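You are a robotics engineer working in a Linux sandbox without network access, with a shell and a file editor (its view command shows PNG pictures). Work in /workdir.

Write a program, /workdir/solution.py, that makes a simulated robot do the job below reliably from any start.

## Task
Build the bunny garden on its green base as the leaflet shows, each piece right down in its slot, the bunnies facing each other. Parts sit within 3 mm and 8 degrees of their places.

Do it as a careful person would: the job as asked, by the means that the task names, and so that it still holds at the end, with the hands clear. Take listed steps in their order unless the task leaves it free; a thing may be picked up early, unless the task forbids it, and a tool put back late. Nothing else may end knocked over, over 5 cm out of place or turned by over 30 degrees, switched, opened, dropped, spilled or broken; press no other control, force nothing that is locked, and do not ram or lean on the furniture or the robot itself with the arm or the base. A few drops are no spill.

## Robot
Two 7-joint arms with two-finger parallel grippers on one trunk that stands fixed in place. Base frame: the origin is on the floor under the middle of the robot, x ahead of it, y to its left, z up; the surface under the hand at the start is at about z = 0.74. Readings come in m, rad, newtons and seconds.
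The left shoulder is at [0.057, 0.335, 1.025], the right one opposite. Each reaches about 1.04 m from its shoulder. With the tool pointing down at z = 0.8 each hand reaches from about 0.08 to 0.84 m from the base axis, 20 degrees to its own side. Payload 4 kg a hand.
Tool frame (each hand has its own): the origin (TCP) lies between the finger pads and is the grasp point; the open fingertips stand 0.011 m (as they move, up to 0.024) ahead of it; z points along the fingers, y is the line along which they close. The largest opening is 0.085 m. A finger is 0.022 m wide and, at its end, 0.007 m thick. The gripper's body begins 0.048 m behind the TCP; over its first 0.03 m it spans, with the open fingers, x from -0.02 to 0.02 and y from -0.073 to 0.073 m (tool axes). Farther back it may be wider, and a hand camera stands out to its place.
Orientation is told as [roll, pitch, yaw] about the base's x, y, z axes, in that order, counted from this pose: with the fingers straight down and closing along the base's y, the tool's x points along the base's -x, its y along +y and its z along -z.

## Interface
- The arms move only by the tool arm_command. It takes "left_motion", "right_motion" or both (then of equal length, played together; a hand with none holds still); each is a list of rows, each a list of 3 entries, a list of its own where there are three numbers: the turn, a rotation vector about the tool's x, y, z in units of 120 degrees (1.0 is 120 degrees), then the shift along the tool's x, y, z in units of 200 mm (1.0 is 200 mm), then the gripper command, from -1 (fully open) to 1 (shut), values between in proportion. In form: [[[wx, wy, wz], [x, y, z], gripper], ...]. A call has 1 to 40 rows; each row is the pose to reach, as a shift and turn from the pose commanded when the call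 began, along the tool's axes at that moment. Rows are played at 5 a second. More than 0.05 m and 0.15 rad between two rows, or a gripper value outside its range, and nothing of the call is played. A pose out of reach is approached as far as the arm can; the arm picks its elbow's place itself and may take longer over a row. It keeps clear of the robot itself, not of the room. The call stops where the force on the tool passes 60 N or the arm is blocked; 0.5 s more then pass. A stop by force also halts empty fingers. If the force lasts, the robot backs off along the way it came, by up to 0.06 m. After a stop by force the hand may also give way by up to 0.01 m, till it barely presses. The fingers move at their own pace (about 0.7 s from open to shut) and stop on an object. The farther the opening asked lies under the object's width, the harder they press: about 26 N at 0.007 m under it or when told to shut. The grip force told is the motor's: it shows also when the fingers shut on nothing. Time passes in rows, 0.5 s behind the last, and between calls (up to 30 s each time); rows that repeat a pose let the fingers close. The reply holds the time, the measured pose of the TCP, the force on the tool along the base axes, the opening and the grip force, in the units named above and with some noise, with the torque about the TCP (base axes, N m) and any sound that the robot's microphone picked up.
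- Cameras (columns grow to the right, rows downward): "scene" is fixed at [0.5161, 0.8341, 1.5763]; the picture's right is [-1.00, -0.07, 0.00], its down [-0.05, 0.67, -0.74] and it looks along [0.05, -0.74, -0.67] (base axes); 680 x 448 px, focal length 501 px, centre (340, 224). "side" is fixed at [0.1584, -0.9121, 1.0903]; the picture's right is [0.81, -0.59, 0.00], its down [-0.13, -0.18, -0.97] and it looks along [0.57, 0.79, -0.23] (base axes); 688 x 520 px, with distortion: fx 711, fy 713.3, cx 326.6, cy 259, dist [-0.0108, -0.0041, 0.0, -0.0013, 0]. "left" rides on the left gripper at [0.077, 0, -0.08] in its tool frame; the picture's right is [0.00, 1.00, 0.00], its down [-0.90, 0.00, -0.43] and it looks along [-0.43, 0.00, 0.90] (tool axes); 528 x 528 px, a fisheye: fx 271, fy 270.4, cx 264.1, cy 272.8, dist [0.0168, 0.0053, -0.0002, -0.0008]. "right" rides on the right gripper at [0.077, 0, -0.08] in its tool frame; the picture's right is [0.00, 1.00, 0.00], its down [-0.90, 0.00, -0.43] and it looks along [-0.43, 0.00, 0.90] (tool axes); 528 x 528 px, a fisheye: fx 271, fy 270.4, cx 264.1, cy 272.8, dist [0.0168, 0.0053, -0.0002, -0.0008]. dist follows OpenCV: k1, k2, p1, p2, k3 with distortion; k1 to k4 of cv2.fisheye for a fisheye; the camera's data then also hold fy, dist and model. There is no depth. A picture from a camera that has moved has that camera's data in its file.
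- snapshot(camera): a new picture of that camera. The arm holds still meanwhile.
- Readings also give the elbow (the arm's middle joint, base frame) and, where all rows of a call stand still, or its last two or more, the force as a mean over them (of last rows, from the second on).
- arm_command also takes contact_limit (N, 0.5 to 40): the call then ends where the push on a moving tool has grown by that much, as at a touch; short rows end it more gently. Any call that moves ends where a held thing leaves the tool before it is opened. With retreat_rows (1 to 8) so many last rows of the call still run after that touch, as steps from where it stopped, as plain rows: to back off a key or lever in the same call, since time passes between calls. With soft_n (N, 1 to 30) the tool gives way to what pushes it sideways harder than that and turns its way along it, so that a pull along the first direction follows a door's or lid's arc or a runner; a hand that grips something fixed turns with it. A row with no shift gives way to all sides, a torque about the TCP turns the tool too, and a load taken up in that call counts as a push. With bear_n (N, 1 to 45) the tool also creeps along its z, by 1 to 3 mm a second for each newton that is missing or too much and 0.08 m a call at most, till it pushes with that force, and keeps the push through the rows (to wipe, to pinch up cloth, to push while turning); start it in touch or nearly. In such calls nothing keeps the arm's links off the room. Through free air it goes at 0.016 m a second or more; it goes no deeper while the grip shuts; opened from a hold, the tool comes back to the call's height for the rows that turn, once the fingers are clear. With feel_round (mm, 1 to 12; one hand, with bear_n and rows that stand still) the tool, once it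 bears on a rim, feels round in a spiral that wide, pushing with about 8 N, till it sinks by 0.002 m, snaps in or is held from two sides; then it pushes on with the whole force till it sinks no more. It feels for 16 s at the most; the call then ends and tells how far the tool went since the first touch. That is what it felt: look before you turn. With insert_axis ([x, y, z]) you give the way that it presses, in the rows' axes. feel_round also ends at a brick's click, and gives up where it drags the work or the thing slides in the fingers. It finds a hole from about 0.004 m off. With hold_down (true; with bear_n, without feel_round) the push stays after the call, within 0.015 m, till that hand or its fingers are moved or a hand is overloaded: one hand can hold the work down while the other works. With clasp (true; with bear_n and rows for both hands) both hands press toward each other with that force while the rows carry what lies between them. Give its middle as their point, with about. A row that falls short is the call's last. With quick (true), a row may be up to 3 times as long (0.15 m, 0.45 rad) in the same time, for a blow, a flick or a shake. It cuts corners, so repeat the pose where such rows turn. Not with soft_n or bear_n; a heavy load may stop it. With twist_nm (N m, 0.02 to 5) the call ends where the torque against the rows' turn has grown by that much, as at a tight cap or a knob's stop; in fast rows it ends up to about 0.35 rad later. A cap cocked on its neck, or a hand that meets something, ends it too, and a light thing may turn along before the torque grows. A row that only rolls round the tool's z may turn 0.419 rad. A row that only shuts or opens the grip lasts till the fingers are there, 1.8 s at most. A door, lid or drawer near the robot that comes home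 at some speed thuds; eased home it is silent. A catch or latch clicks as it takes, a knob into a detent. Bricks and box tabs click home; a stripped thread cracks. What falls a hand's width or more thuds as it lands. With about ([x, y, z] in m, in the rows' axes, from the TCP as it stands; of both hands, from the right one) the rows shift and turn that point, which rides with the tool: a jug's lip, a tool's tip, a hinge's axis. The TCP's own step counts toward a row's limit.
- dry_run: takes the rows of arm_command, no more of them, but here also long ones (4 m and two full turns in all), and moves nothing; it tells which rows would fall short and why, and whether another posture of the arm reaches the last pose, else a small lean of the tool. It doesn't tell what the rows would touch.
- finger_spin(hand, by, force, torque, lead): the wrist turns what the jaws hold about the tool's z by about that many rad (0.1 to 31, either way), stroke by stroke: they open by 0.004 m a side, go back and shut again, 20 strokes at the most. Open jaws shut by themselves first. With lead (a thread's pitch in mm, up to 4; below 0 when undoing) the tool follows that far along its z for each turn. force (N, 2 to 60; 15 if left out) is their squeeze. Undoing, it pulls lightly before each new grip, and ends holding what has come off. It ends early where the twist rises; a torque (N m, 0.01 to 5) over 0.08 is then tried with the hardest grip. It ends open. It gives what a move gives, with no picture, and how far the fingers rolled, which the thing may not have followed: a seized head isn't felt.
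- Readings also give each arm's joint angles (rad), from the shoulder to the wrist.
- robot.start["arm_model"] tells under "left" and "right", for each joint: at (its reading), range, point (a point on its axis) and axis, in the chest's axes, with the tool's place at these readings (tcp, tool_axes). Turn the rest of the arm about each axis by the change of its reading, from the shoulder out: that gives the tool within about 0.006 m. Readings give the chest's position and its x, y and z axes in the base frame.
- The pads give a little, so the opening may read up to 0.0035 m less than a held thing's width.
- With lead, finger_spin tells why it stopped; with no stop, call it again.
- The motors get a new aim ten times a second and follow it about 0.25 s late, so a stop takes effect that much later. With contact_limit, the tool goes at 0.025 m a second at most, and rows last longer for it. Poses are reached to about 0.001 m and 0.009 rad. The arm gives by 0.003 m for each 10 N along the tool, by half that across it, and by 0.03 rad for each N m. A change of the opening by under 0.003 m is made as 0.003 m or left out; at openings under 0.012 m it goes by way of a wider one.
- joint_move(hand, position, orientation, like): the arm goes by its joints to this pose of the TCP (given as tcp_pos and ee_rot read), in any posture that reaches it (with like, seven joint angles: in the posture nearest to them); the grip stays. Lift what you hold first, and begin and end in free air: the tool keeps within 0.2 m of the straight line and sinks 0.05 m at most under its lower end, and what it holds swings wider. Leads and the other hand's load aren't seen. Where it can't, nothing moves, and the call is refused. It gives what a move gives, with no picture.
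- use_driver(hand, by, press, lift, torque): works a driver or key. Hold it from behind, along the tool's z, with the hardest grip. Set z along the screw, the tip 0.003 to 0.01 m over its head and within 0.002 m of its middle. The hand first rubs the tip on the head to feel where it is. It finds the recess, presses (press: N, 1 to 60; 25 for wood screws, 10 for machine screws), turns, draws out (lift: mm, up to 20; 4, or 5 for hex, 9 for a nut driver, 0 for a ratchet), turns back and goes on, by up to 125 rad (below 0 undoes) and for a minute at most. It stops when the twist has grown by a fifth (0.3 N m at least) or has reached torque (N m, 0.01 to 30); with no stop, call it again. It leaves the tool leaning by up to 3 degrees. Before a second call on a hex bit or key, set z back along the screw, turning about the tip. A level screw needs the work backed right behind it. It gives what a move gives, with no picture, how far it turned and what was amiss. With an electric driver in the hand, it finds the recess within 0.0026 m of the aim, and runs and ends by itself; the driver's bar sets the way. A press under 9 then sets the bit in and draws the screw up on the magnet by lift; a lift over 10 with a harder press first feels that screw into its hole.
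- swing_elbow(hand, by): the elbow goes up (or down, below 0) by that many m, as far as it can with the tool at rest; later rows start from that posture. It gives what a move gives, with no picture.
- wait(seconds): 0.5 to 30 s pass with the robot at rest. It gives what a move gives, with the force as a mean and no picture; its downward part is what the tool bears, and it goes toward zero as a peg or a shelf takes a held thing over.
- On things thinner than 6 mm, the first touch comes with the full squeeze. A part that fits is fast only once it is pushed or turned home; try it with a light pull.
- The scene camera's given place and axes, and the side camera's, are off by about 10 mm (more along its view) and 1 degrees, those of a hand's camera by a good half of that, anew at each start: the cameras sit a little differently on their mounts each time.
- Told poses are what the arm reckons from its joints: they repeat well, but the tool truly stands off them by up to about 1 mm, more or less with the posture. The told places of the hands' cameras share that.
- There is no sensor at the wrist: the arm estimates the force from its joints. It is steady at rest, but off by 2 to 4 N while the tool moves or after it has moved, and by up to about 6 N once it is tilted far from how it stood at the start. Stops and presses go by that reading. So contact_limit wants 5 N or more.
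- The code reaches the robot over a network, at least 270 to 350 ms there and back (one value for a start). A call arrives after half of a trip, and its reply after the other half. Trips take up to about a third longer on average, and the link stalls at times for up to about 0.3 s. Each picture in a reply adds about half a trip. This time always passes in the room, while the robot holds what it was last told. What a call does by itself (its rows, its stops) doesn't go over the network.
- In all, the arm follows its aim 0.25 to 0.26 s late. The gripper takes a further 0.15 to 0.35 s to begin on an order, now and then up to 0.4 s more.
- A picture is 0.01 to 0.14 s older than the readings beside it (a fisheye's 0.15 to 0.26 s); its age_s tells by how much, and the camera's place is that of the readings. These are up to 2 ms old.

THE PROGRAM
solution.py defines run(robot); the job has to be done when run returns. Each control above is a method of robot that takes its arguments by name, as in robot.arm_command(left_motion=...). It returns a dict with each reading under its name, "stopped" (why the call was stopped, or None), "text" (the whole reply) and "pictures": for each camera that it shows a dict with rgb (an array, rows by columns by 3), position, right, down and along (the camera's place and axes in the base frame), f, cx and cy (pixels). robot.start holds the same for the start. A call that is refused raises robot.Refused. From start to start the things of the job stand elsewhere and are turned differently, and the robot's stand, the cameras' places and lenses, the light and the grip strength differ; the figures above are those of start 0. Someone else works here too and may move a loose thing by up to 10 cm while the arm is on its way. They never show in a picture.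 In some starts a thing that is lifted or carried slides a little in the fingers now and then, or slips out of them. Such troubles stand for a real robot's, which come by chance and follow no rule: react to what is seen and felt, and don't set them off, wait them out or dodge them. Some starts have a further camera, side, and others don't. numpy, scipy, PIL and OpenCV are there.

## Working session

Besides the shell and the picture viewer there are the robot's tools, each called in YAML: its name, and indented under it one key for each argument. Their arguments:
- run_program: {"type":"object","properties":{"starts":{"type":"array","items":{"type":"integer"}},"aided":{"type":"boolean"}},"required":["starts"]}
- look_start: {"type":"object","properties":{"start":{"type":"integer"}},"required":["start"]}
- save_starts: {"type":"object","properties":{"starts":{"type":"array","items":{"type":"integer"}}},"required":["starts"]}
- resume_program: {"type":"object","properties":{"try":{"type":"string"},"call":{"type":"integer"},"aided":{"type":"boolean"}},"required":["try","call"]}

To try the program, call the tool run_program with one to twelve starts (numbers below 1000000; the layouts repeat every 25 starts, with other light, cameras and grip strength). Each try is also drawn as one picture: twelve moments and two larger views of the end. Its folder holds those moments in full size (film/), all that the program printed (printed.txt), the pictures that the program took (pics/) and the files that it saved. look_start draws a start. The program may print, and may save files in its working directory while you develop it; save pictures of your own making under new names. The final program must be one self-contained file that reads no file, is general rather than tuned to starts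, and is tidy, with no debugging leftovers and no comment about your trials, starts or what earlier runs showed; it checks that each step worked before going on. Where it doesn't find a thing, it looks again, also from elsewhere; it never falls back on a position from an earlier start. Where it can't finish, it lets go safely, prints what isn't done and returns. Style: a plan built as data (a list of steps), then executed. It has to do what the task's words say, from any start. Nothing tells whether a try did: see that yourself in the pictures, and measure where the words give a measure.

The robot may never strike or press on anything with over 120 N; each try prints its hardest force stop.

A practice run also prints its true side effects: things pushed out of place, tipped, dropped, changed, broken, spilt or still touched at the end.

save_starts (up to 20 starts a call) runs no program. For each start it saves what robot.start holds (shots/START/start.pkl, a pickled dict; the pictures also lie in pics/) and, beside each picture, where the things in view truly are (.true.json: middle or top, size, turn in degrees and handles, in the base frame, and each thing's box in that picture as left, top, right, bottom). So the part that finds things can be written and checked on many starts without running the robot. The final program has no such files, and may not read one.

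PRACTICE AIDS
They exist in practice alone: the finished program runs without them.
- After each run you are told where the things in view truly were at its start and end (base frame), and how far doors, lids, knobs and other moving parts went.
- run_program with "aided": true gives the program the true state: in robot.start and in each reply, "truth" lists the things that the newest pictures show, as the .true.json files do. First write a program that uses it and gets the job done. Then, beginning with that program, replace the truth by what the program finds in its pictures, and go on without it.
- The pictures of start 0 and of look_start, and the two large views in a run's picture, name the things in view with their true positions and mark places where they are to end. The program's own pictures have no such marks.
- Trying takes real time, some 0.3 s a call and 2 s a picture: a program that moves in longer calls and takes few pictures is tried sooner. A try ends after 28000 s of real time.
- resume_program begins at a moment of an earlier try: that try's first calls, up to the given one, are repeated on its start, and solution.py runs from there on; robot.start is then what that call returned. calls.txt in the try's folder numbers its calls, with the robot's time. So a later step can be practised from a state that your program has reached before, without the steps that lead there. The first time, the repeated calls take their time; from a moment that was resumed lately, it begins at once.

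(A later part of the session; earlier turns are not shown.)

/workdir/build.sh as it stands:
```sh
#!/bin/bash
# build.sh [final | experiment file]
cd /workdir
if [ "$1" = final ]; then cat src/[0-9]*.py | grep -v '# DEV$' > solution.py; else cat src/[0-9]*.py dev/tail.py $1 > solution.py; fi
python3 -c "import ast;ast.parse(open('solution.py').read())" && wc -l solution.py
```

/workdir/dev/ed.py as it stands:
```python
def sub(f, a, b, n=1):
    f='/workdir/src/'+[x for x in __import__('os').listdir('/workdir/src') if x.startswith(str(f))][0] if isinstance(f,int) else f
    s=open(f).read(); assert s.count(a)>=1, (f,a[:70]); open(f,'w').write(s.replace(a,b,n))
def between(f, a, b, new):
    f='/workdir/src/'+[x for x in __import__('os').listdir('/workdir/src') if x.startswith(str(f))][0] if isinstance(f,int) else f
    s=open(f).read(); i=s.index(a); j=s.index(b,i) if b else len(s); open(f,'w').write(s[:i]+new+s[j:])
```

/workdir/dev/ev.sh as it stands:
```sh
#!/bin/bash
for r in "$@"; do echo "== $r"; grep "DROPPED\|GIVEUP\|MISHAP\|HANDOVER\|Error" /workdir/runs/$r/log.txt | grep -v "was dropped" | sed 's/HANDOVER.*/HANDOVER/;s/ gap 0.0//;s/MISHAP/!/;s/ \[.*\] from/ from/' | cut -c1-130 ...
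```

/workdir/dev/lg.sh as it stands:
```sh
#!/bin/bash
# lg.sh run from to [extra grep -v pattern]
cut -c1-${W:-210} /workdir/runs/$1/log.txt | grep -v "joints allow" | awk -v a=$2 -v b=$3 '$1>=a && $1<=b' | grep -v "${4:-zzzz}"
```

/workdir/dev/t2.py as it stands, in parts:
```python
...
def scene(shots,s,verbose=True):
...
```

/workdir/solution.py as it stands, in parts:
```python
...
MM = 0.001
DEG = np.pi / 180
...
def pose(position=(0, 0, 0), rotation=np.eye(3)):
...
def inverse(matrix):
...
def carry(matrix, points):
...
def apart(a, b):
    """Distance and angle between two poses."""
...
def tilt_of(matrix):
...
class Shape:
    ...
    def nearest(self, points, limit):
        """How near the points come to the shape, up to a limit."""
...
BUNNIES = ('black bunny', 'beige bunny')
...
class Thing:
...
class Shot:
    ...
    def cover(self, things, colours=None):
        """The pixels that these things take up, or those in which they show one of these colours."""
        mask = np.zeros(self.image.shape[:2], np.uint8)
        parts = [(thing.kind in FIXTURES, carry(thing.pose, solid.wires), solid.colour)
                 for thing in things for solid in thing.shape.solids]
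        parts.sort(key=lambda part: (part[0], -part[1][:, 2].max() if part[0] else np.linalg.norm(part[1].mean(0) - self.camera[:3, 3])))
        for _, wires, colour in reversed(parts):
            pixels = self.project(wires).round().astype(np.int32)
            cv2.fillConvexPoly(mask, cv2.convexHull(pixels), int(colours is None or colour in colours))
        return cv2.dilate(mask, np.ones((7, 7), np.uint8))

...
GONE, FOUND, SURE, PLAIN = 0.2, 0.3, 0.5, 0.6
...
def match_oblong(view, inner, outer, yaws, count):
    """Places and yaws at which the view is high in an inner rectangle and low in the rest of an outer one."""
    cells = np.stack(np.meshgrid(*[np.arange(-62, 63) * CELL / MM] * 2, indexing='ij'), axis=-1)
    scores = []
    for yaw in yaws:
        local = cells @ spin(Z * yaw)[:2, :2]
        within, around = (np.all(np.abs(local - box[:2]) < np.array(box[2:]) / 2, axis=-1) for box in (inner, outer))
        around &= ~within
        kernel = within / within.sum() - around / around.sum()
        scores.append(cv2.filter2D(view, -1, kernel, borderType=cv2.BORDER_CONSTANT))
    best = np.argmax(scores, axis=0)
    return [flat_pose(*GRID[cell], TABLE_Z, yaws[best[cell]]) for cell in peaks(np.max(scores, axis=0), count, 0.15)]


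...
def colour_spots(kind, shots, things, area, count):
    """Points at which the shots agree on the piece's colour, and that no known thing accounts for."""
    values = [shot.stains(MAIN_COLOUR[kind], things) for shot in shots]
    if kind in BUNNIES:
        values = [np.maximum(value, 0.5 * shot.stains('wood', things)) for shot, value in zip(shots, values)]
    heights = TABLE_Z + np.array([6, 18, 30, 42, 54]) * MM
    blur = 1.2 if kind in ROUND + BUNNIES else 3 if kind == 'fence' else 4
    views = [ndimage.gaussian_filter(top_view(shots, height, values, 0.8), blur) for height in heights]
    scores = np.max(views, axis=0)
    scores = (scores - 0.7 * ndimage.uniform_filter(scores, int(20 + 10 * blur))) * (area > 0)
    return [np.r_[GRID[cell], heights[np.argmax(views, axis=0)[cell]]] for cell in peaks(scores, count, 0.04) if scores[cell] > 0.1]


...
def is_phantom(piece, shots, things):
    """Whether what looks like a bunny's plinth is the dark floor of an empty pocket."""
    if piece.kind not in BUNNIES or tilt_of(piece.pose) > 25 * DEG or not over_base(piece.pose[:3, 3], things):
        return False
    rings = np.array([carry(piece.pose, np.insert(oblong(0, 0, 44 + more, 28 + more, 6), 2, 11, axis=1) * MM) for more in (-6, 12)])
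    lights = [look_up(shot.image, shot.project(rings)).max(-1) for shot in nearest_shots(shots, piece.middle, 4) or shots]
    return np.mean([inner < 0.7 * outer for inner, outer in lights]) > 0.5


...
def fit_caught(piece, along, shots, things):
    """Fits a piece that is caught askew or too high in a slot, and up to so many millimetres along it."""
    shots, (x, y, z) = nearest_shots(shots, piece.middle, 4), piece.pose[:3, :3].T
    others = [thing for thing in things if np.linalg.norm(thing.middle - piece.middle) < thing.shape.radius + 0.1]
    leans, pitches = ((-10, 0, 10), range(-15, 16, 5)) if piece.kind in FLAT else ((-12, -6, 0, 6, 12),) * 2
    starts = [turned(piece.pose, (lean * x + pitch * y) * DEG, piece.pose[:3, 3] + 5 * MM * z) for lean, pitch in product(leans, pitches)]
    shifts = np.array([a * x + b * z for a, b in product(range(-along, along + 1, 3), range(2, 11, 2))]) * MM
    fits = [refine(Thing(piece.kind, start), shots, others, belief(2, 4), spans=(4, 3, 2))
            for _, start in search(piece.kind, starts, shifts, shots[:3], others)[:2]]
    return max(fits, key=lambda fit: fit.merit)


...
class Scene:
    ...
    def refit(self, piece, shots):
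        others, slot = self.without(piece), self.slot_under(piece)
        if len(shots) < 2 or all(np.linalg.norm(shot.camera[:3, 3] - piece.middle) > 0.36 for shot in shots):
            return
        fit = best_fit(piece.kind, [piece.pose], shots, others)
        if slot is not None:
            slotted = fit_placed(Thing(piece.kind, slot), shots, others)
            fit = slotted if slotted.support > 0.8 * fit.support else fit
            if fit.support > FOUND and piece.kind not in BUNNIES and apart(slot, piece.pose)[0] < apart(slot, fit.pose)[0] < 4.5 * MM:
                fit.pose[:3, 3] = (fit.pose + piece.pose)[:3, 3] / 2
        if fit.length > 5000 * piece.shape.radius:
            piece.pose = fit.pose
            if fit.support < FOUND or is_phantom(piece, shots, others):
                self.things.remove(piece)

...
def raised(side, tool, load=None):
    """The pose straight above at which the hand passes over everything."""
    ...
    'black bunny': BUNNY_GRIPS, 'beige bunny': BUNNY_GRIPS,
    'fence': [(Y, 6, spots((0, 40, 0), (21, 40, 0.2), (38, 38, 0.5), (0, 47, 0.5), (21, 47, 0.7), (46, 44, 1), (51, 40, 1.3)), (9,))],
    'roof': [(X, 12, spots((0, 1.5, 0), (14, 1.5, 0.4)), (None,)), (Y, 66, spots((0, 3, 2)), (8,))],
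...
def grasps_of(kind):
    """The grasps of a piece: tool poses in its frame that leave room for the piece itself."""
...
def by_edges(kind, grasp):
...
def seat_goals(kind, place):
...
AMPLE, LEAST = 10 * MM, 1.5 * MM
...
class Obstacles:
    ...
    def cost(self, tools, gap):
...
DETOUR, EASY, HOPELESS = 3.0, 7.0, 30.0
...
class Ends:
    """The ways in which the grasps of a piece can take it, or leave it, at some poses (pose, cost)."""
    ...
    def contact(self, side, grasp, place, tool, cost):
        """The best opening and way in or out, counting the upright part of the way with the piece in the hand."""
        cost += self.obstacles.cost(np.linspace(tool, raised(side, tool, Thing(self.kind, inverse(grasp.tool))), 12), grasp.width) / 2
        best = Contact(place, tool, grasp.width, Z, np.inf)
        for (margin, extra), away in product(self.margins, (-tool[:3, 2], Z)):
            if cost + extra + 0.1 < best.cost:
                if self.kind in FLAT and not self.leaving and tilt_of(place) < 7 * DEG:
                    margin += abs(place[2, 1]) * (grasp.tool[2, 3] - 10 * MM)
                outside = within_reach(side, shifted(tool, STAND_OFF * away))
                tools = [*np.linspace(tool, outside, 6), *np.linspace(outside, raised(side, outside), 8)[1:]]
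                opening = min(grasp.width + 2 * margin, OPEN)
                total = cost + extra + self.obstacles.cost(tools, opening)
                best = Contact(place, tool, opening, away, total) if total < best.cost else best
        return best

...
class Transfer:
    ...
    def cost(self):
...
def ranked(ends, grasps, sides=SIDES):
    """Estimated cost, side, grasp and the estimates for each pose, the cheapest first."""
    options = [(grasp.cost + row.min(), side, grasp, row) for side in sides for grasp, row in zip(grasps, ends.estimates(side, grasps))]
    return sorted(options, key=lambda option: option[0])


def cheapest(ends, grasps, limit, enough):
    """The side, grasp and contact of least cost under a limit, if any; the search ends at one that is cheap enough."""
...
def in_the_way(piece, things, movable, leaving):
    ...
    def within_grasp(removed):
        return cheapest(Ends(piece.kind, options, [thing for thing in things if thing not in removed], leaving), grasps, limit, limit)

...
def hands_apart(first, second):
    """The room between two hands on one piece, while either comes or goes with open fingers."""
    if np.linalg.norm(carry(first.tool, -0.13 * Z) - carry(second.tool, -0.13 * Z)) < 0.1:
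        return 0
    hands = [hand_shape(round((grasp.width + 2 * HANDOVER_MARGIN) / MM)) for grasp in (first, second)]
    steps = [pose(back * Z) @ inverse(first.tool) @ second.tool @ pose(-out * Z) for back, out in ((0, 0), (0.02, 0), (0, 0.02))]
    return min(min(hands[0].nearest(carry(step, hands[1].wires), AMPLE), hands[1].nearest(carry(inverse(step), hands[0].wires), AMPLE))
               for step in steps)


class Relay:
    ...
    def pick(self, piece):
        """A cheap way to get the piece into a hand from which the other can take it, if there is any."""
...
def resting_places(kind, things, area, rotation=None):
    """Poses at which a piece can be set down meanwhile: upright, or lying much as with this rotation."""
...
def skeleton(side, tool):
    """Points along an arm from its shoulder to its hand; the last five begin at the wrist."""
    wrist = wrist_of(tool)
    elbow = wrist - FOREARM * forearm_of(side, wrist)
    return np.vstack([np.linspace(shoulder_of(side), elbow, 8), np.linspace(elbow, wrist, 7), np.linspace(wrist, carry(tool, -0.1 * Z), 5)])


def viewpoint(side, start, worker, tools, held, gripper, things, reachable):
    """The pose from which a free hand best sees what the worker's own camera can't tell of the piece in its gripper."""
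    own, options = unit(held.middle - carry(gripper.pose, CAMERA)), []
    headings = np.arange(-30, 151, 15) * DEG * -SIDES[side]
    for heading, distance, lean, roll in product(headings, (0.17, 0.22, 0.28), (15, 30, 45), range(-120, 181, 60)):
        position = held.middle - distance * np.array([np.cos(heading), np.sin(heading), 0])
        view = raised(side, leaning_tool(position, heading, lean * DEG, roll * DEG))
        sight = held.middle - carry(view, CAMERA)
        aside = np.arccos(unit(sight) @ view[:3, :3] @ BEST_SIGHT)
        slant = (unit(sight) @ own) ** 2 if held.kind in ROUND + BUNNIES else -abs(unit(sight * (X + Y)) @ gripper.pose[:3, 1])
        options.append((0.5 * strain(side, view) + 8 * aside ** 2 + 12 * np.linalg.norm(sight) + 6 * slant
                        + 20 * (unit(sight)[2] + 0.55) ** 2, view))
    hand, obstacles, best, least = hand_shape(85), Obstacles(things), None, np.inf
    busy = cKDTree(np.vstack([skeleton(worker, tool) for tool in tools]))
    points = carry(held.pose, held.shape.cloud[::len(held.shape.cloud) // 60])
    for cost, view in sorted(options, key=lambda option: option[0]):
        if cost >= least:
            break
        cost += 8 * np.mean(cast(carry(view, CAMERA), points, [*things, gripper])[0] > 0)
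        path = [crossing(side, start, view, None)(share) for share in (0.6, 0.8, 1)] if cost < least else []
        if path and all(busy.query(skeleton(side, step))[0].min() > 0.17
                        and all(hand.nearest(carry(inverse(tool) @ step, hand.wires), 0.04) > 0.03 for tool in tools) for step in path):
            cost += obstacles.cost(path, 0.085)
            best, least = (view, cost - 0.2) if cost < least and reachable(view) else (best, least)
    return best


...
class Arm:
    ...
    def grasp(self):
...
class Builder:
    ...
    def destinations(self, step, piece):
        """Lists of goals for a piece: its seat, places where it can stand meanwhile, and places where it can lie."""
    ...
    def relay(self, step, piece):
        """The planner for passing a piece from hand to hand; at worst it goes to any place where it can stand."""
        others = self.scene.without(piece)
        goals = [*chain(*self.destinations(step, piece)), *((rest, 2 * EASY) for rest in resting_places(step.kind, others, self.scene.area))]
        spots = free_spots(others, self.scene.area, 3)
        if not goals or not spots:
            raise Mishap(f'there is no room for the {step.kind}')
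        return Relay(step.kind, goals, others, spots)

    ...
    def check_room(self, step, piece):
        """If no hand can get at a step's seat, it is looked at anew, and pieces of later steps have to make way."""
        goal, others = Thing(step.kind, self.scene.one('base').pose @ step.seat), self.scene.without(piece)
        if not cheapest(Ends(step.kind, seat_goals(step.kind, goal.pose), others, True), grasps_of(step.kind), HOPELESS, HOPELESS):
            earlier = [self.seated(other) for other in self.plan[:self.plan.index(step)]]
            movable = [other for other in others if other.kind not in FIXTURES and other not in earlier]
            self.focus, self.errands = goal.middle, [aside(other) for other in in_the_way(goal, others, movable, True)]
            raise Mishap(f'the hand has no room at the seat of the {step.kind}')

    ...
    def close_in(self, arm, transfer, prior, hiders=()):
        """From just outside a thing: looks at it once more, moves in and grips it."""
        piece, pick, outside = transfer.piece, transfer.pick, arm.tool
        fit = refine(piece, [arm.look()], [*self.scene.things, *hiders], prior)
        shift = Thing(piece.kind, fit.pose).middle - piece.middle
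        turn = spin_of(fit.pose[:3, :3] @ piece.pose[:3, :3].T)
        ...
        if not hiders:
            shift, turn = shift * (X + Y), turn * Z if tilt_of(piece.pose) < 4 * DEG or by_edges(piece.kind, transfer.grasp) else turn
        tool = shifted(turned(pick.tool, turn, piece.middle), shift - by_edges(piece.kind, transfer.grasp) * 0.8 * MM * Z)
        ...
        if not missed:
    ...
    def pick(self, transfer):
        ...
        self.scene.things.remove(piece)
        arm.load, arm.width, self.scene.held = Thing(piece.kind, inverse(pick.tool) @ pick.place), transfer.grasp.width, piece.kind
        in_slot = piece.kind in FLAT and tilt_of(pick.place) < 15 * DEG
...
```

```bash
cd /workdir && cp solution.py /tmp/before.py && cat > /tmp/e.py <<'E'
exec(open('/workdir/dev/ed.py').read())
def br(n,a,b,ind): sub(n,a+' '+b,a+'\n'+' '*ind+b)
br(3,"-part[1][:, 2].max() if part[0]","else np.linalg",37)
br(4,"heights[np.argmax(views, axis=0)[cell]]]","for cell in peaks",12)
br(4,"2, 11, axis=1) * MM)","for more in",22)
br(4,"piece.pose[:3, 3] + 5 * MM * z)","for lean, pitch",14)
sub(4,"""            if fit.support > FOUND and piece.kind not in BUNNIES and apart(slot, piece.pose)[0] < apart(slot, fit.pose)[0] < 4.5 * MM:""",
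"""            strayed = apart(slot, piece.pose)[0] < apart(slot, fit.pose)[0] < 4.5 * MM
            if strayed and fit.support > FOUND and piece.kind not in BUNNIES:""")
br(5,"(0, 47, 0.5), (21, 47, 0.7),","(46, 44, 1)",27)
sub(5,"""        cost += self.obstacles.cost(np.linspace(tool, raised(side, tool, Thing(self.kind, inverse(grasp.tool))), 12), grasp.width) / 2""",
"""        above = raised(side, tool, Thing(self.kind, inverse(grasp.tool)))
        cost += self.obstacles.cost(np.linspace(tool, above, 12), grasp.width) / 2""")
br(5,"options = [(grasp.cost + row.min(), side, grasp, row)","for side in sides",15)
sub(5,"""        return cheapest(Ends(piece.kind, options, [thing for thing in things if thing not in removed], leaving), grasps, limit, limit)""",
"""        ends = Ends(piece.kind, options, [thing for thing in things if thing not in removed], leaving)
        return cheapest(ends, grasps, limit, limit)""")
sub(5,"""    return min(min(hands[0].nearest(carry(step, hands[1].wires), AMPLE), hands[1].nearest(carry(inverse(step), hands[0].wires), AMPLE))
               for step in steps)""","""    return min(min(hands[0].nearest(carry(step, hands[1].wires), AMPLE),
                   hands[1].nearest(carry(inverse(step), hands[0].wires), AMPLE)) for step in steps)""")
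br(5,"np.linspace(elbow, wrist, 7),","np.linspace(wrist, carry",22)
br(5,"> 0.03 for tool in tools)","for step in path):",24)
sub(7,"""        goals = [*chain(*self.destinations(step, piece)), *((rest, 2 * EASY) for rest in resting_places(step.kind, others, self.scene.area))]""",
"""        goals = list(chain(*self.destinations(step, piece)))
        goals += [(rest, 2 * EASY) for rest in resting_places(step.kind, others, self.scene.area)]""")
sub(7,"""        if not cheapest(Ends(step.kind, seat_goals(step.kind, goal.pose), others, True), grasps_of(step.kind), HOPELESS, HOPELESS):""",
"""        drops = Ends(step.kind, seat_goals(step.kind, goal.pose), others, True)
        if not cheapest(drops, grasps_of(step.kind), HOPELESS, HOPELESS):""")
sub(7,"""            shift, turn = shift * (X + Y), turn * Z if tilt_of(piece.pose) < 4 * DEG or by_edges(piece.kind, transfer.grasp) else turn""",
"""            level = tilt_of(piece.pose) < 4 * DEG or by_edges(piece.kind, transfer.grasp)
            shift, turn = shift * (X + Y), turn * Z if level else turn""")
sub(7,"""        arm.load, arm.width, self.scene.held = Thing(piece.kind, inverse(pick.tool) @ pick.place), transfer.grasp.width, piece.kind""",
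"""        self.scene.held = piece.kind
        arm.load, arm.width = Thing(piece.kind, inverse(pick.tool) @ pick.place), transfer.grasp.width""")
E
python /tmp/e.py && ./build.sh final; dev/ev.sh 022_start26 022_start33 022_start41 022_start34; for x in "022_start33 beige" "022_start41 carrot.1"; do set -- $x; c=$(grep "MISHAP $2.*did not get" runs/$1/log.txt | awk '{print $1}'); W=190 dev/lg.sh $1 $((c-10)) $((c+18)) "shot\|board\|doubt \[\]\|refit\|parked"; done; c=$(grep "MISHAP.*turned in" runs/022_start26/log.txt | awk '{print $1}'); W=190 dev/lg.sh 022_start26 $((c-12)) $((c+18)) "shot\|board\|doubt \[\]\|refit\|parked"
```

```text
2526 solution.py
== 022_start26
 256 ! black bunny the black bunny is not where it was; 274 ! black bunny the black bunny turned in the fingers;
== 022_start33
 308 ! beige bunny the fingers did not get hold of the beige bunny; 366 ! back left fence the fence slipped out of the fingers;
== 022_start41
 276 ! beige bunny the beige bunny is not where it was; 441 ! carrot 1 the fingers did not get hold of the carrot;
== 022_start34
 94 ! roof the roof slipped out of the fingers;
 298   696    placed 0.5 376 [-0.1  0.1  0.3] 0.3 | vs truth [-0.5 -0.7  0.1] y-0 t0/0
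 300   706 UNWIND left [ 0.541  0.398  1.295  1.698 -0.393  1.356  0.822]
 300   706 PICK beige bunny right cost 2.5 w44 tip [0. 1. 5.] lean 8 | pick 0.0 at [ 0.704 -0.237  0.749] tilt 0 open 56 back q [ 0.9 -0.5] r 0.621 | drop 2.1 q [ 0.9 -0.5] r 0.617
 304   719    seen 0.42 193 [-0.3 -0.8  0. ] [-0.3  0.3 -0.2] | vs truth [-0.6 -0.7  0.2] y0 t0/0
 306   722    ~ touch [-2.1, -0.5, -1.4]
 306   722    grip 56.1 [-1.8 -1.  18.6]
 308   724 MISHAP beige bunny the fingers did not get hold of the beige bunny
 317   738 scene lacks {} seated XXXXXXX.........
 317   738 PICK beige bunny right cost 2.5 w44 tip [0. 1. 5.] lean 8 | pick 0.0 at [ 0.703 -0.237  0.75 ] tilt 0 open 56 back q [ 0.9 -0.5] r 0.620 | drop 2.1 q [ 0.9 -0.5] r 0.617
 321   751    seen 0.41 190 [ 0.  -0.3  0. ] [-0.3  0.2  0. ] | vs truth [-0.7 -0.5  0.5] y1 t0/0
 324   757    grip 44.1 [-0.  -0.4 -0.9]
 325   759 DROP beige bunny 2.1 at [ 0.668 -0.108  0.75 ] tilt 0 open 53 back
 431   884    placed 0.66 695 [ 0.2 -0.   0.5] 0.2 | vs truth [0.2 0.4 0.2] y-0 t0/0
 433   892 PICK carrot right cost 0.0 w18 tip [ 0.  0. 18.] lean 0 | pick 0.0 at [ 0.657 -0.195  0.74 ] tilt 0 open 30 back q [ 1.  -0.3] r 0.615 | drop 0.0 q [1.2 0.1] r 0.663
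 437   901    seen 0.7 186 [-0.5 -0.4  0.2] [ 0.4 -1.1  0.1] | vs truth [-0.4  0.4  0.5] y0 t1/0
 439   905    ~ touch [-0.9, -1.2, -1.0]
 439   905    grip 30.0 [ 0.9  0.1 11. ]
 441   908 MISHAP carrot 1 the fingers did not get hold of the carrot
 450   922 scene lacks {} seated XXXXXXXXXXXX....
 450   922 PICK carrot right cost 0.0 w18 tip [ 0.  0. 18.] lean 0 | pick 0.0 at [ 0.657 -0.195  0.74 ] tilt 0 open 30 back q [ 1.  -0.3] r 0.616 | drop 0.0 q [1.2 0.1] r 0.663
 454   936    seen 0.7 187 [-0.6 -0.7  0.2] [ 0.4 -1.   0.1] | vs truth [-0.2  0.5  0.5] y0 t1/0
 457   942    grip 17.0 [0.4 0.4 0.4]
 458   944 DROP carrot 1 0.0 at [0.6   0.047 0.75 ] tilt 0 open 27 back
 265   611 scene lacks {} seated XXXXXX..........
 265   611 PICK black bunny right cost 3.0 w44 tip [ 0. -3.  7.] lean 15 | pick 0.0 at [ 0.641 -0.416  0.749] tilt 0 open 56 back q [1.4 0.3] r 0.670 | drop 2.4 q [ 0.8 -1.9] r 0.574
 269   624    seen 0.64 365 [-0.7  0.4  0.1] [ 0.2 -0.  -2.7] | vs truth [-0.5  0.3 -0.2] y1 t0/0
 272   631    grip 44.1 [-0.8 -0.1  0.1]
 274   634 MISHAP black bunny the black bunny turned in the fingers
 276   641    ~ touch [0.9, 1.8, 2.0]
 287   659 scene lacks {} seated XXXXXX..........
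 287   659 PICK black bunny right cost 3.0 w44 tip [ 0. -3.  7.] lean 15 | pick 0.0 at [ 0.597 -0.486  0.74 ] tilt 0 open 56 back q [1.3 0.4] r 0.643 | drop 2.4 q [ 0.8 -1.9] r 0.574
 291   670    seen 0.61 403 [-0.9 -0.2  0.1] [ 0.5  0.  -0.3] | vs truth [-0.6  0.3  0. ] y0 t1/0
```

```bash
cd /workdir
cp -r src /tmp/src_023; python -c "import solution"; grep -c "log(" solution.py
```

```text
0
```

run_program:
  starts: [67,59,68,69,71,72,73,60,61,64]

```text
start 67: the program ran to its end; ended at 1330 s after 664 calls; force stops 0; side effects: none; picture: runs/023_start67/film.png
truly, at the start (base frame, m): garden base middle [0.614, -0.01, 0.75], turned 3.0 degrees; picket fence middle [0.561, 0.349, 0.771], turned -89.0 degrees; picket fence middle [0.605, 0.35, 0.771], turned -89.0 degrees; picket fence middle [0.649, 0.351, 0.771], turned -89.0 degrees; picket fence middle [0.693, 0.352, 0.771], turned -89.0 degrees; hutch door wall middle [0.564, 0.215, 0.782], turned -89.0 degrees; hutch window wall middle [0.608, 0.216, 0.782], turned -89.0 degrees; hutch roof middle [0.685, -0.349, 0.771], turned 91.0 degrees; green tree half middle [0.652, 0.217, 0.799], turned -89.0 degrees; pink tree half middle [0.696, 0.218, 0.799], turned -89.0 degrees; wooden carrot middle [0.486, -0.139, 0.769], turned 0.0 degrees; wooden carrot middle [0.751, -0.381, 0.769], turned -28.0 degrees; wooden carrot middle [0.531, -0.282, 0.769], turned 141.0 degrees; wooden carrot middle [0.623, -0.15, 0.769], turned -39.0 degrees; black garden bunny middle [0.579, -0.209, 0.775], turned 63.0 degrees; beige garden bunny middle [0.685, -0.176, 0.775], turned 41.0 degrees
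truly, at the end (base frame, m): garden base middle [0.614, -0.01, 0.75], turned 3.0 degrees; picket fence middle [0.556, 0.063, 0.779], turned 3.0 degrees; picket fence middle [0.665, 0.068, 0.779], turned 3.0 degrees; picket fence middle [0.498, -0.004, 0.779], turned 93.0 degrees; picket fence middle [0.729, 0.008, 0.779], turned -87.0 degrees; hutch door wall middle [0.556, -0.011, 0.79], turned 3.0 degrees; hutch window wall middle [0.554, 0.035, 0.79], turned -177.0 degrees; hutch roof middle [0.555, 0.012, 0.822], turned -177.0 degrees; green tree half middle [0.675, 0.019, 0.807], turned 3.0 degrees; pink tree half middle [0.675, 0.019, 0.807], turned -87.0 degrees; wooden carrot middle [0.527, -0.078, 0.78], turned -49.0 degrees; wooden carrot middle [0.56, -0.076, 0.78], turned -83.0 degrees; wooden carrot middle [0.626, -0.074, 0.78], turned 123.0 degrees; wooden carrot middle [0.593, -0.075, 0.78], turned -138.0 degrees; black garden bunny middle [0.566, -0.041, 0.776], turned -178.0 degrees; beige garden bunny middle [0.684, -0.061, 0.776], turned 2.0 degrees
egg: the tray is not where it was
egg: no way was found to set the egg down
black bunny: the black bunny is not where it was
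The bunny garden is built.

start 59: the program ran to its end; ended at 1416 s after 737 calls; force stops 0; side effects: none; picture: runs/023_start59/film.png
truly, at the start (base frame, m): garden base middle [0.68, 0.066, 0.75], turned -90.0 degrees; picket fence middle [0.575, 0.399, 0.771], turned -87.0 degrees; picket fence middle [0.619, 0.401, 0.771], turned -87.0 degrees; picket fence middle [0.663, 0.403, 0.771], turned -87.0 degrees; picket fence middle [0.707, 0.406, 0.771], turned -87.0 degrees; hutch door wall middle [0.582, 0.265, 0.782], turned -87.0 degrees; hutch window wall middle [0.625, 0.267, 0.782], turned -87.0 degrees; hutch roof middle [0.756, -0.288, 0.771], turned -5.0 degrees; green tree half middle [0.669, 0.269, 0.799], turned -87.0 degrees; pink tree half middle [0.713, 0.271, 0.799], turned -87.0 degrees; wooden carrot middle [0.683, -0.333, 0.769], turned -90.0 degrees; wooden carrot middle [0.548, -0.094, 0.769], turned -84.0 degrees; wooden carrot middle [0.682, -0.415, 0.769], turned -2.0 degrees; wooden carrot middle [0.753, -0.085, 0.769], turned 173.0 degrees; black garden bunny middle [0.653, -0.116, 0.775], turned 162.0 degrees; beige garden bunny middle [0.754, -0.148, 0.775], turned -31.0 degrees
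truly, at the end (base frame, m): garden base middle [0.68, 0.066, 0.75], turned -90.0 degrees; picket fence middle [0.755, 0.122, 0.779], turned 90.0 degrees; picket fence middle [0.756, 0.011, 0.779], turned -90.0 degrees; picket fence middle [0.691, 0.182, 0.779], turned 0.0 degrees; picket fence middle [0.692, -0.05, 0.779], turned 0.0 degrees; hutch door wall middle [0.682, 0.124, 0.79], turned -89.0 degrees; hutch window wall middle [0.728, 0.125, 0.79], turned -89.0 degrees; hutch roof middle [0.705, 0.124, 0.822], turned -89.0 degrees; green tree half middle [0.706, 0.004, 0.807], turned -90.0 degrees; pink tree half middle [0.706, 0.004, 0.807], turned 0.0 degrees; wooden carrot middle [0.615, 0.09, 0.78], turned -114.0 degrees; wooden carrot middle [0.615, 0.156, 0.78], turned -117.0 degrees; wooden carrot middle [0.615, 0.057, 0.78], turned 42.0 degrees; wooden carrot middle [0.616, 0.122, 0.78], turned -179.0 degrees; black garden bunny middle [0.65, 0.116, 0.776], turned 90.0 degrees; beige garden bunny middle [0.626, -0.003, 0.776], turned -90.0 degrees
pink tree: the green tree does not stand as it should
black bunny: a hand met something on its way down
laying a piece down: an arm could not go its way
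laying a piece down: an arm could not go its way
laying a piece down: an arm could not go its way
laying a piece down: the robot refused a move: it found no way there; nothing moved
laying a piece down: the robot refused a move: it found no way there; nothing moved
laying a piece down: an arm could not go its way
laying a piece down: an arm could not go its way
laying a piece down: an arm could not go its way
beige bunny: the beige bunny is not where it was
The bunny garden is built.

start 68: the program ran to its end; ended at 1648 s after 784 calls; force stops 0; side effects: none; picture: runs/023_start68/film.png
truly, at the start (base frame, m): garden base middle [0.619, -0.102, 0.75], turned 92.0 degrees; picket fence middle [0.605, 0.241, 0.771], turned -93.0 degrees; picket fence middle [0.649, 0.239, 0.771], turned -93.0 degrees; picket fence middle [0.693, 0.237, 0.771], turned -93.0 degrees; picket fence middle [0.737, 0.235, 0.771], turned -93.0 degrees; hutch door wall middle [0.599, 0.107, 0.782], turned -93.0 degrees; hutch window wall middle [0.643, 0.105, 0.782], turned -93.0 degrees; hutch roof middle [0.678, -0.509, 0.773], turned -3.0 degrees; green tree half middle [0.687, 0.103, 0.799], turned -93.0 degrees; pink tree half middle [0.731, 0.101, 0.799], turned -93.0 degrees; wooden carrot middle [0.652, -0.264, 0.769], turned -176.0 degrees; wooden carrot middle [0.756, -0.353, 0.769], turned -68.0 degrees; wooden carrot middle [0.529, -0.45, 0.769], turned 87.0 degrees; wooden carrot middle [0.533, -0.392, 0.769], turned -159.0 degrees; black garden bunny middle [0.59, -0.289, 0.775], turned 146.0 degrees; beige garden bunny middle [0.698, -0.328, 0.775], turned -93.0 degrees
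truly, at the end (base frame, m): garden base middle [0.619, -0.101, 0.75], turned 92.0 degrees; picket fence middle [0.546, -0.16, 0.779], turned -88.0 degrees; picket fence middle [0.612, -0.218, 0.779], turned 2.0 degrees; picket fence middle [0.541, -0.049, 0.779], turned 92.0 degrees; picket fence middle [0.603, 0.014, 0.779], turned -178.0 degrees; hutch door wall middle [0.62, -0.16, 0.79], turned -88.0 degrees; hutch window wall middle [0.574, -0.162, 0.79], turned -88.0 degrees; hutch roof middle [0.597, -0.161, 0.822], turned 92.0 degrees; green tree half middle [0.591, -0.041, 0.807], turned -88.0 degrees; pink tree half middle [0.591, -0.041, 0.807], turned 2.0 degrees; wooden carrot middle [0.686, -0.156, 0.78], turned -171.0 degrees; wooden carrot middle [0.687, -0.189, 0.78], turned -66.0 degrees; wooden carrot middle [0.684, -0.123, 0.78], turned 139.0 degrees; wooden carrot middle [0.683, -0.09, 0.78], turned -76.0 degrees; black garden bunny middle [0.65, -0.151, 0.776], turned -88.0 degrees; beige garden bunny middle [0.67, -0.031, 0.776], turned 92.0 degrees
black bunny: the black bunny slipped out of the fingers
black bunny: the black bunny slipped out of the fingers
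back right fence: the fence slipped out of the fingers
The bunny garden is built.

start 69: the program ran to its end; ended at 1398 s after 741 calls; force stops 0; side effects: none; picture: runs/023_start69/film.png
truly, at the start (base frame, m): garden base middle [0.606, -0.028, 0.75], turned -162.0 degrees; picket fence middle [0.573, 0.333, 0.771], turned -91.0 degrees; picket fence middle [0.617, 0.332, 0.771], turned -91.0 degrees; picket fence middle [0.661, 0.331, 0.771], turned -91.0 degrees; picket fence middle [0.705, 0.331, 0.771], turned -91.0 degrees; hutch door wall middle [0.571, 0.199, 0.782], turned -91.0 degrees; hutch window wall middle [0.615, 0.198, 0.782], turned -91.0 degrees; hutch roof middle [0.725, -0.336, 0.771], turned 169.0 degrees; green tree half middle [0.659, 0.197, 0.799], turned -91.0 degrees; pink tree half middle [0.703, 0.196, 0.799], turned -91.0 degrees; wooden carrot middle [0.561, -0.211, 0.772], turned -91.0 degrees; wooden carrot middle [0.544, -0.244, 0.758], turned 112.0 degrees; wooden carrot middle [0.737, -0.231, 0.769], turned -178.0 degrees; wooden carrot middle [0.559, -0.361, 0.772], turned -91.0 degrees; black garden bunny middle [0.618, -0.219, 0.775], turned 31.0 degrees; beige garden bunny middle [0.64, -0.3, 0.775], turned -108.0 degrees
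truly, at the end (base frame, m): garden base middle [0.612, -0.027, 0.75], turned -161.0 degrees; picket fence middle [0.688, -0.081, 0.779], turned 19.0 degrees; picket fence middle [0.584, -0.116, 0.779], turned -162.0 degrees; picket fence middle [0.725, -0.001, 0.779], turned -71.0 degrees; picket fence middle [0.506, -0.075, 0.779], turned -71.0 degrees; hutch door wall middle [0.667, -0.01, 0.79], turned 19.0 degrees; hutch window wall middle [0.682, -0.054, 0.79], turned 19.0 degrees; hutch roof middle [0.674, -0.032, 0.822], turned -161.0 degrees; green tree half middle [0.562, -0.071, 0.807], turned 19.0 degrees; pink tree half middle [0.562, -0.071, 0.807], turned -71.0 degrees; wooden carrot middle [0.614, 0.042, 0.78], turned 160.0 degrees; wooden carrot middle [0.583, 0.031, 0.78], turned 122.0 degrees; wooden carrot middle [0.676, 0.063, 0.78], turned 90.0 degrees; wooden carrot middle [0.645, 0.052, 0.78], turned 3.0 degrees; black garden bunny middle [0.65, 0.017, 0.776], turned 18.0 degrees; beige garden bunny middle [0.53, 0.003, 0.776], turned -161.0 degrees
green tree: the green tree may not stand as it should
pink tree: the pink tree does not go into its slot
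The bunny garden is built.

start 71: the program ran to its end; ended at 1286 s after 649 calls; force stops 0; side effects: none; picture: runs/023_start71/film.png
truly, at the start (base frame, m): garden base middle [0.645, 0.006, 0.75], turned -81.0 degrees; picket fence middle [0.556, 0.343, 0.771], turned -84.0 degrees; picket fence middle [0.599, 0.347, 0.771], turned -84.0 degrees; picket fence middle [0.643, 0.352, 0.771], turned -84.0 degrees; picket fence middle [0.687, 0.357, 0.771], turned -84.0 degrees; hutch door wall middle [0.57, 0.209, 0.782], turned -84.0 degrees; hutch window wall middle [0.614, 0.214, 0.782], turned -84.0 degrees; hutch roof middle [0.772, -0.367, 0.772], turned -137.0 degrees; green tree half middle [0.658, 0.219, 0.799], turned -84.0 degrees; pink tree half middle [0.701, 0.224, 0.799], turned -84.0 degrees; wooden carrot middle [0.602, -0.207, 0.772], turned -83.0 degrees; wooden carrot middle [0.54, -0.208, 0.769], turned -97.0 degrees; wooden carrot middle [0.655, -0.157, 0.769], turned -154.0 degrees; wooden carrot middle [0.64, -0.402, 0.769], turned 57.0 degrees; black garden bunny middle [0.69, -0.236, 0.775], turned 49.0 degrees; beige garden bunny middle [0.759, -0.255, 0.775], turned 132.0 degrees
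truly, at the end (base frame, m): garden base middle [0.644, 0.006, 0.75], turned -81.0 degrees; picket fence middle [0.71, 0.072, 0.779], turned -81.0 degrees; picket fence middle [0.727, -0.037, 0.779], turned -81.0 degrees; picket fence middle [0.638, 0.122, 0.779], turned 9.0 degrees; picket fence middle [0.673, -0.107, 0.779], turned 9.0 degrees; hutch door wall middle [0.637, 0.064, 0.79], turned -81.0 degrees; hutch window wall middle [0.682, 0.071, 0.79], turned 99.0 degrees; hutch roof middle [0.66, 0.067, 0.822], turned -81.0 degrees; green tree half middle [0.679, -0.052, 0.807], turned -81.0 degrees; pink tree half middle [0.679, -0.051, 0.807], turned 9.0 degrees; wooden carrot middle [0.582, -0.013, 0.78], turned -11.0 degrees; wooden carrot middle [0.567, 0.085, 0.78], turned -177.0 degrees; wooden carrot middle [0.572, 0.053, 0.78], turned 66.0 degrees; wooden carrot middle [0.577, 0.019, 0.78], turned 153.0 degrees; black garden bunny middle [0.607, 0.051, 0.776], turned 98.0 degrees; beige garden bunny middle [0.601, -0.07, 0.776], turned -81.0 degrees
window wall: the window slipped out of the fingers
carrot 2: the pink tree is not where it was
The bunny garden is built.

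start 72: the program ran to its end; ended at 1106 s after 554 calls; force stops 0; side effects: none; picture: runs/023_start72/film.png
truly, at the start (base frame, m): garden base middle [0.681, -0.017, 0.75], turned -90.0 degrees; picket fence middle [0.604, 0.345, 0.771], turned -91.0 degrees; picket fence middle [0.648, 0.344, 0.771], turned -91.0 degrees; picket fence middle [0.692, 0.343, 0.771], turned -91.0 degrees; picket fence middle [0.736, 0.343, 0.771], turned -91.0 degrees; hutch door wall middle [0.602, 0.211, 0.782], turned -91.0 degrees; hutch window wall middle [0.646, 0.21, 0.782], turned -91.0 degrees; hutch roof middle [0.715, -0.327, 0.776], turned -91.0 degrees; green tree half middle [0.69, 0.209, 0.799], turned -91.0 degrees; pink tree half middle [0.734, 0.209, 0.799], turned -91.0 degrees; wooden carrot middle [0.763, -0.246, 0.769], turned -57.0 degrees; wooden carrot middle [0.739, -0.399, 0.769], turned 95.0 degrees; wooden carrot middle [0.545, -0.378, 0.769], turned -22.0 degrees; wooden carrot middle [0.549, -0.301, 0.769], turned 19.0 degrees; black garden bunny middle [0.601, -0.278, 0.775], turned 10.0 degrees; beige garden bunny middle [0.71, -0.22, 0.775], turned -91.0 degrees
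truly, at the end (base frame, m): garden base middle [0.681, -0.017, 0.75], turned -90.0 degrees; picket fence middle [0.757, -0.071, 0.779], turned -90.0 degrees; picket fence middle [0.757, 0.039, 0.779], turned -90.0 degrees; picket fence middle [0.692, 0.099, 0.779], turned 0.0 degrees; picket fence middle [0.694, -0.133, 0.779], turned 0.0 degrees; hutch door wall middle [0.683, 0.041, 0.79], turned -90.0 degrees; hutch window wall middle [0.729, 0.042, 0.79], turned -90.0 degrees; hutch roof middle [0.707, 0.042, 0.822], turned -90.0 degrees; green tree half middle [0.707, -0.079, 0.807], turned -90.0 degrees; pink tree half middle [0.707, -0.078, 0.807], turned 1.0 degrees; wooden carrot middle [0.617, 0.007, 0.78], turned -42.0 degrees; wooden carrot middle [0.617, 0.073, 0.78], turned -175.0 degrees; wooden carrot middle [0.616, 0.04, 0.78], turned -26.0 degrees; wooden carrot middle [0.617, -0.026, 0.78], turned 55.0 degrees; black garden bunny middle [0.651, 0.033, 0.776], turned 90.0 degrees; beige garden bunny middle [0.627, -0.085, 0.776], turned -89.0 degrees
beige bunny: the beige bunny is not where it was
The bunny garden is built.

start 73: the program ran to its end; ended at 1103 s after 566 calls; force stops 0; side effects: none; picture: runs/023_start73/film.png
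truly, at the start (base frame, m): garden base middle [0.657, 0.021, 0.75], turned 165.0 degrees; picket fence middle [0.638, 0.369, 0.771], turned -95.0 degrees; picket fence middle [0.682, 0.365, 0.771], turned -95.0 degrees; picket fence middle [0.726, 0.362, 0.771], turned -95.0 degrees; picket fence middle [0.77, 0.358, 0.771], turned -95.0 degrees; hutch door wall middle [0.627, 0.235, 0.782], turned -95.0 degrees; hutch window wall middle [0.671, 0.232, 0.782], turned -95.0 degrees; hutch roof middle [0.7, -0.307, 0.776], turned 84.0 degrees; green tree half middle [0.715, 0.228, 0.799], turned -95.0 degrees; pink tree half middle [0.759, 0.224, 0.799], turned -95.0 degrees; wooden carrot middle [0.543, -0.218, 0.769], turned -49.0 degrees; wooden carrot middle [0.587, -0.242, 0.772], turned -91.0 degrees; wooden carrot middle [0.536, -0.287, 0.769], turned 135.0 degrees; wooden carrot middle [0.628, -0.131, 0.769], turned 23.0 degrees; black garden bunny middle [0.688, -0.21, 0.775], turned -93.0 degrees; beige garden bunny middle [0.752, -0.206, 0.775], turned 142.0 degrees
truly, at the end (base frame, m): garden base middle [0.621, 0.022, 0.75], turned 166.0 degrees; picket fence middle [0.657, -0.065, 0.779], turned -13.0 degrees; picket fence middle [0.55, -0.039, 0.779], turned -14.0 degrees; picket fence middle [0.731, -0.017, 0.779], turned 76.0 degrees; picket fence middle [0.506, 0.038, 0.779], turned 76.0 degrees; hutch door wall middle [0.678, 0.006, 0.79], turned -13.0 degrees; hutch window wall middle [0.667, -0.038, 0.79], turned 167.0 degrees; hutch roof middle [0.672, -0.015, 0.822], turned 167.0 degrees; green tree half middle [0.555, 0.011, 0.807], turned -14.0 degrees; pink tree half middle [0.555, 0.012, 0.807], turned 76.0 degrees; wooden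 carrot middle [0.724, 0.064, 0.78], turned -75.0 degrees; wooden carrot middle [0.628, 0.087, 0.78], turned 30.0 degrees; wooden carrot middle [0.66, 0.079, 0.78], turned 136.0 degrees; wooden carrot middle [0.692, 0.071, 0.78], turned 94.0 degrees; black garden bunny middle [0.677, 0.039, 0.776], turned -13.0 degrees; beige garden bunny middle [0.568, 0.09, 0.776], turned 166.0 degrees
The bunny garden is built.

start 60: the program ran to its end; ended at 1270 s after 618 calls; force stops 0; side effects: none; picture: runs/023_start60/film.png
truly, at the start (base frame, m): garden base middle [0.63, 0.129, 0.75], turned -167.0 degrees; picket fence middle [0.562, 0.453, 0.771], turned -90.0 degrees; picket fence middle [0.606, 0.453, 0.771], turned -90.0 degrees; picket fence middle [0.65, 0.453, 0.771], turned -90.0 degrees; picket fence middle [0.694, 0.452, 0.771], turned -90.0 degrees; hutch door wall middle [0.561, 0.319, 0.782], turned -90.0 degrees; hutch window wall middle [0.605, 0.319, 0.782], turned -90.0 degrees; hutch roof middle [0.739, -0.256, 0.771], turned -51.0 degrees; green tree half middle [0.649, 0.318, 0.799], turned -90.0 degrees; pink tree half middle [0.693, 0.318, 0.799], turned -90.0 degrees; wooden carrot middle [0.669, -0.044, 0.769], turned 136.0 degrees; wooden carrot middle [0.766, -0.064, 0.769], turned -72.0 degrees; wooden carrot middle [0.558, -0.202, 0.769], turned 102.0 degrees; wooden carrot middle [0.585, -0.293, 0.769], turned -83.0 degrees; black garden bunny middle [0.65, -0.141, 0.775], turned 86.0 degrees; beige garden bunny middle [0.709, -0.162, 0.775], turned -91.0 degrees
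truly, at the end (base frame, m): garden base middle [0.63, 0.129, 0.75], turned -167.0 degrees; picket fence middle [0.745, 0.143, 0.779], turned -77.0 degrees; picket fence middle [0.7, 0.068, 0.779], turned 13.0 degrees; picket fence middle [0.594, 0.043, 0.779], turned 13.0 degrees; picket fence middle [0.52, 0.091, 0.779], turned -77.0 degrees; hutch door wall middle [0.686, 0.14, 0.79], turned 13.0 degrees; hutch window wall middle [0.697, 0.095, 0.79], turned -167.0 degrees; hutch roof middle [0.692, 0.118, 0.822], turned 13.0 degrees; green tree half middle [0.575, 0.09, 0.807], turned 13.0 degrees; pink tree half middle [0.575, 0.09, 0.807], turned -77.0 degrees; wooden carrot middle [0.671, 0.204, 0.78], turned -178.0 degrees; wooden carrot middle [0.638, 0.197, 0.78], turned -145.0 degrees; wooden carrot middle [0.703, 0.211, 0.78], turned 103.0 degrees; wooden carrot middle [0.606, 0.189, 0.78], turned -177.0 degrees; black garden bunny middle [0.672, 0.168, 0.776], turned 13.0 degrees; beige garden bunny middle [0.551, 0.166, 0.776], turned -166.0 degrees
egg: the egg is not where it was
The bunny garden is built.

start 61: the program ran to its end; ended at 1169 s after 617 calls; force stops 0; side effects: none; picture: runs/023_start61/film.png
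truly, at the start (base frame, m): garden base middle [0.748, -0.105, 0.75], turned -92.0 degrees; picket fence middle [0.641, 0.24, 0.771], turned -92.0 degrees; picket fence middle [0.685, 0.238, 0.771], turned -92.0 degrees; picket fence middle [0.729, 0.237, 0.771], turned -92.0 degrees; picket fence middle [0.772, 0.236, 0.771], turned -92.0 degrees; hutch door wall middle [0.637, 0.106, 0.782], turned -92.0 degrees; hutch window wall middle [0.681, 0.105, 0.782], turned -92.0 degrees; hutch roof middle [0.687, -0.49, 0.771], turned -68.0 degrees; green tree half middle [0.725, 0.103, 0.799], turned -92.0 degrees; pink tree half middle [0.769, 0.102, 0.799], turned -92.0 degrees; wooden carrot middle [0.606, -0.307, 0.772], turned -93.0 degrees; wooden carrot middle [0.603, -0.357, 0.772], turned -93.0 degrees; wooden carrot middle [0.781, -0.37, 0.769], turned 171.0 degrees; wooden carrot middle [0.564, -0.401, 0.769], turned -146.0 degrees; black garden bunny middle [0.697, -0.353, 0.775], turned 115.0 degrees; beige garden bunny middle [0.754, -0.286, 0.775], turned 68.0 degrees
truly, at the end (base frame, m): garden base middle [0.709, -0.104, 0.75], turned -103.0 degrees; picket fence middle [0.795, -0.067, 0.779], turned -103.0 degrees; picket fence middle [0.771, -0.174, 0.779], turned -102.0 degrees; picket fence middle [0.746, 0.007, 0.779], turned -13.0 degrees; picket fence middle [0.695, -0.219, 0.779], turned -13.0 degrees; hutch door wall middle [0.723, -0.047, 0.79], turned -103.0 degrees; hutch window wall middle [0.768, -0.058, 0.79], turned -103.0 degrees; hutch roof middle [0.746, -0.052, 0.822], turned -103.0 degrees; green tree half middle [0.72, -0.17, 0.807], turned -103.0 degrees; pink tree half middle [0.72, -0.17, 0.807], turned -13.0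 degrees; wooden carrot middle [0.652, -0.066, 0.779], turned -88.0 degrees; wooden carrot middle [0.644, -0.098, 0.78], turned -91.0 degrees; wooden carrot middle [0.659, -0.034, 0.78], turned -86.0 degrees; wooden carrot middle [0.666, -0.002, 0.78], turned -39.0 degrees; black garden bunny middle [0.691, -0.049, 0.776], turned 78.0 degrees; beige garden bunny middle [0.641, -0.158, 0.776], turned -103.0 degrees
The bunny garden is built.

start 64: the program ran to its end; ended at 1131 s after 577 calls; force stops 0; side effects: none; picture: runs/023_start64/film.png
truly, at the start (base frame, m): garden base middle [0.639, 0.084, 0.75], turned 168.0 degrees; picket fence middle [0.579, 0.423, 0.771], turned -86.0 degrees; picket fence middle [0.623, 0.427, 0.771], turned -86.0 degrees; picket fence middle [0.667, 0.43, 0.771], turned -86.0 degrees; picket fence middle [0.711, 0.433, 0.771], turned -86.0 degrees; hutch door wall middle [0.589, 0.29, 0.782], turned -86.0 degrees; hutch window wall middle [0.633, 0.293, 0.782], turned -86.0 degrees; hutch roof middle [0.766, -0.283, 0.772], turned -121.0 degrees; green tree half middle [0.677, 0.296, 0.799], turned -86.0 degrees; pink tree half middle [0.721, 0.299, 0.799], turned -86.0 degrees; wooden carrot middle [0.616, -0.068, 0.769], turned -63.0 degrees; wooden carrot middle [0.549, -0.194, 0.769], turned -20.0 degrees; wooden carrot middle [0.553, -0.151, 0.769], turned -104.0 degrees; wooden carrot middle [0.595, -0.264, 0.772], turned -88.0 degrees; black garden bunny middle [0.682, -0.147, 0.775], turned 173.0 degrees; beige garden bunny middle [0.742, -0.116, 0.775], turned 132.0 degrees
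truly, at the end (base frame, m): garden base middle [0.639, 0.084, 0.75], turned 168.0 degrees; picket fence middle [0.677, -0.001, 0.779], turned -12.0 degrees; picket fence middle [0.569, 0.021, 0.779], turned 168.0 degrees; picket fence middle [0.75, 0.048, 0.779], turned 78.0 degrees; picket fence middle [0.523, 0.097, 0.779], turned -102.0 degrees; hutch door wall middle [0.695, 0.07, 0.79], turned -12.0 degrees; hutch window wall middle [0.686, 0.026, 0.79], turned 168.0 degrees; hutch roof middle [0.691, 0.048, 0.822], turned -12.0 degrees; green tree half middle [0.573, 0.071, 0.807], turned -12.0 degrees; pink tree half middle [0.573, 0.071, 0.807], turned -101.0 degrees; wooden carrot middle [0.675, 0.142, 0.779], turned -55.0 degrees; wooden carrot middle [0.74, 0.128, 0.78], turned -1.0 degrees; wooden carrot middle [0.708, 0.136, 0.78], turned 23.0 degrees; wooden carrot middle [0.643, 0.149, 0.78], turned 169.0 degrees; black garden bunny middle [0.694, 0.102, 0.776], turned -12.0 degrees; beige garden bunny middle [0.584, 0.151, 0.776], turned 168.0 degrees
The bunny garden is built.
```

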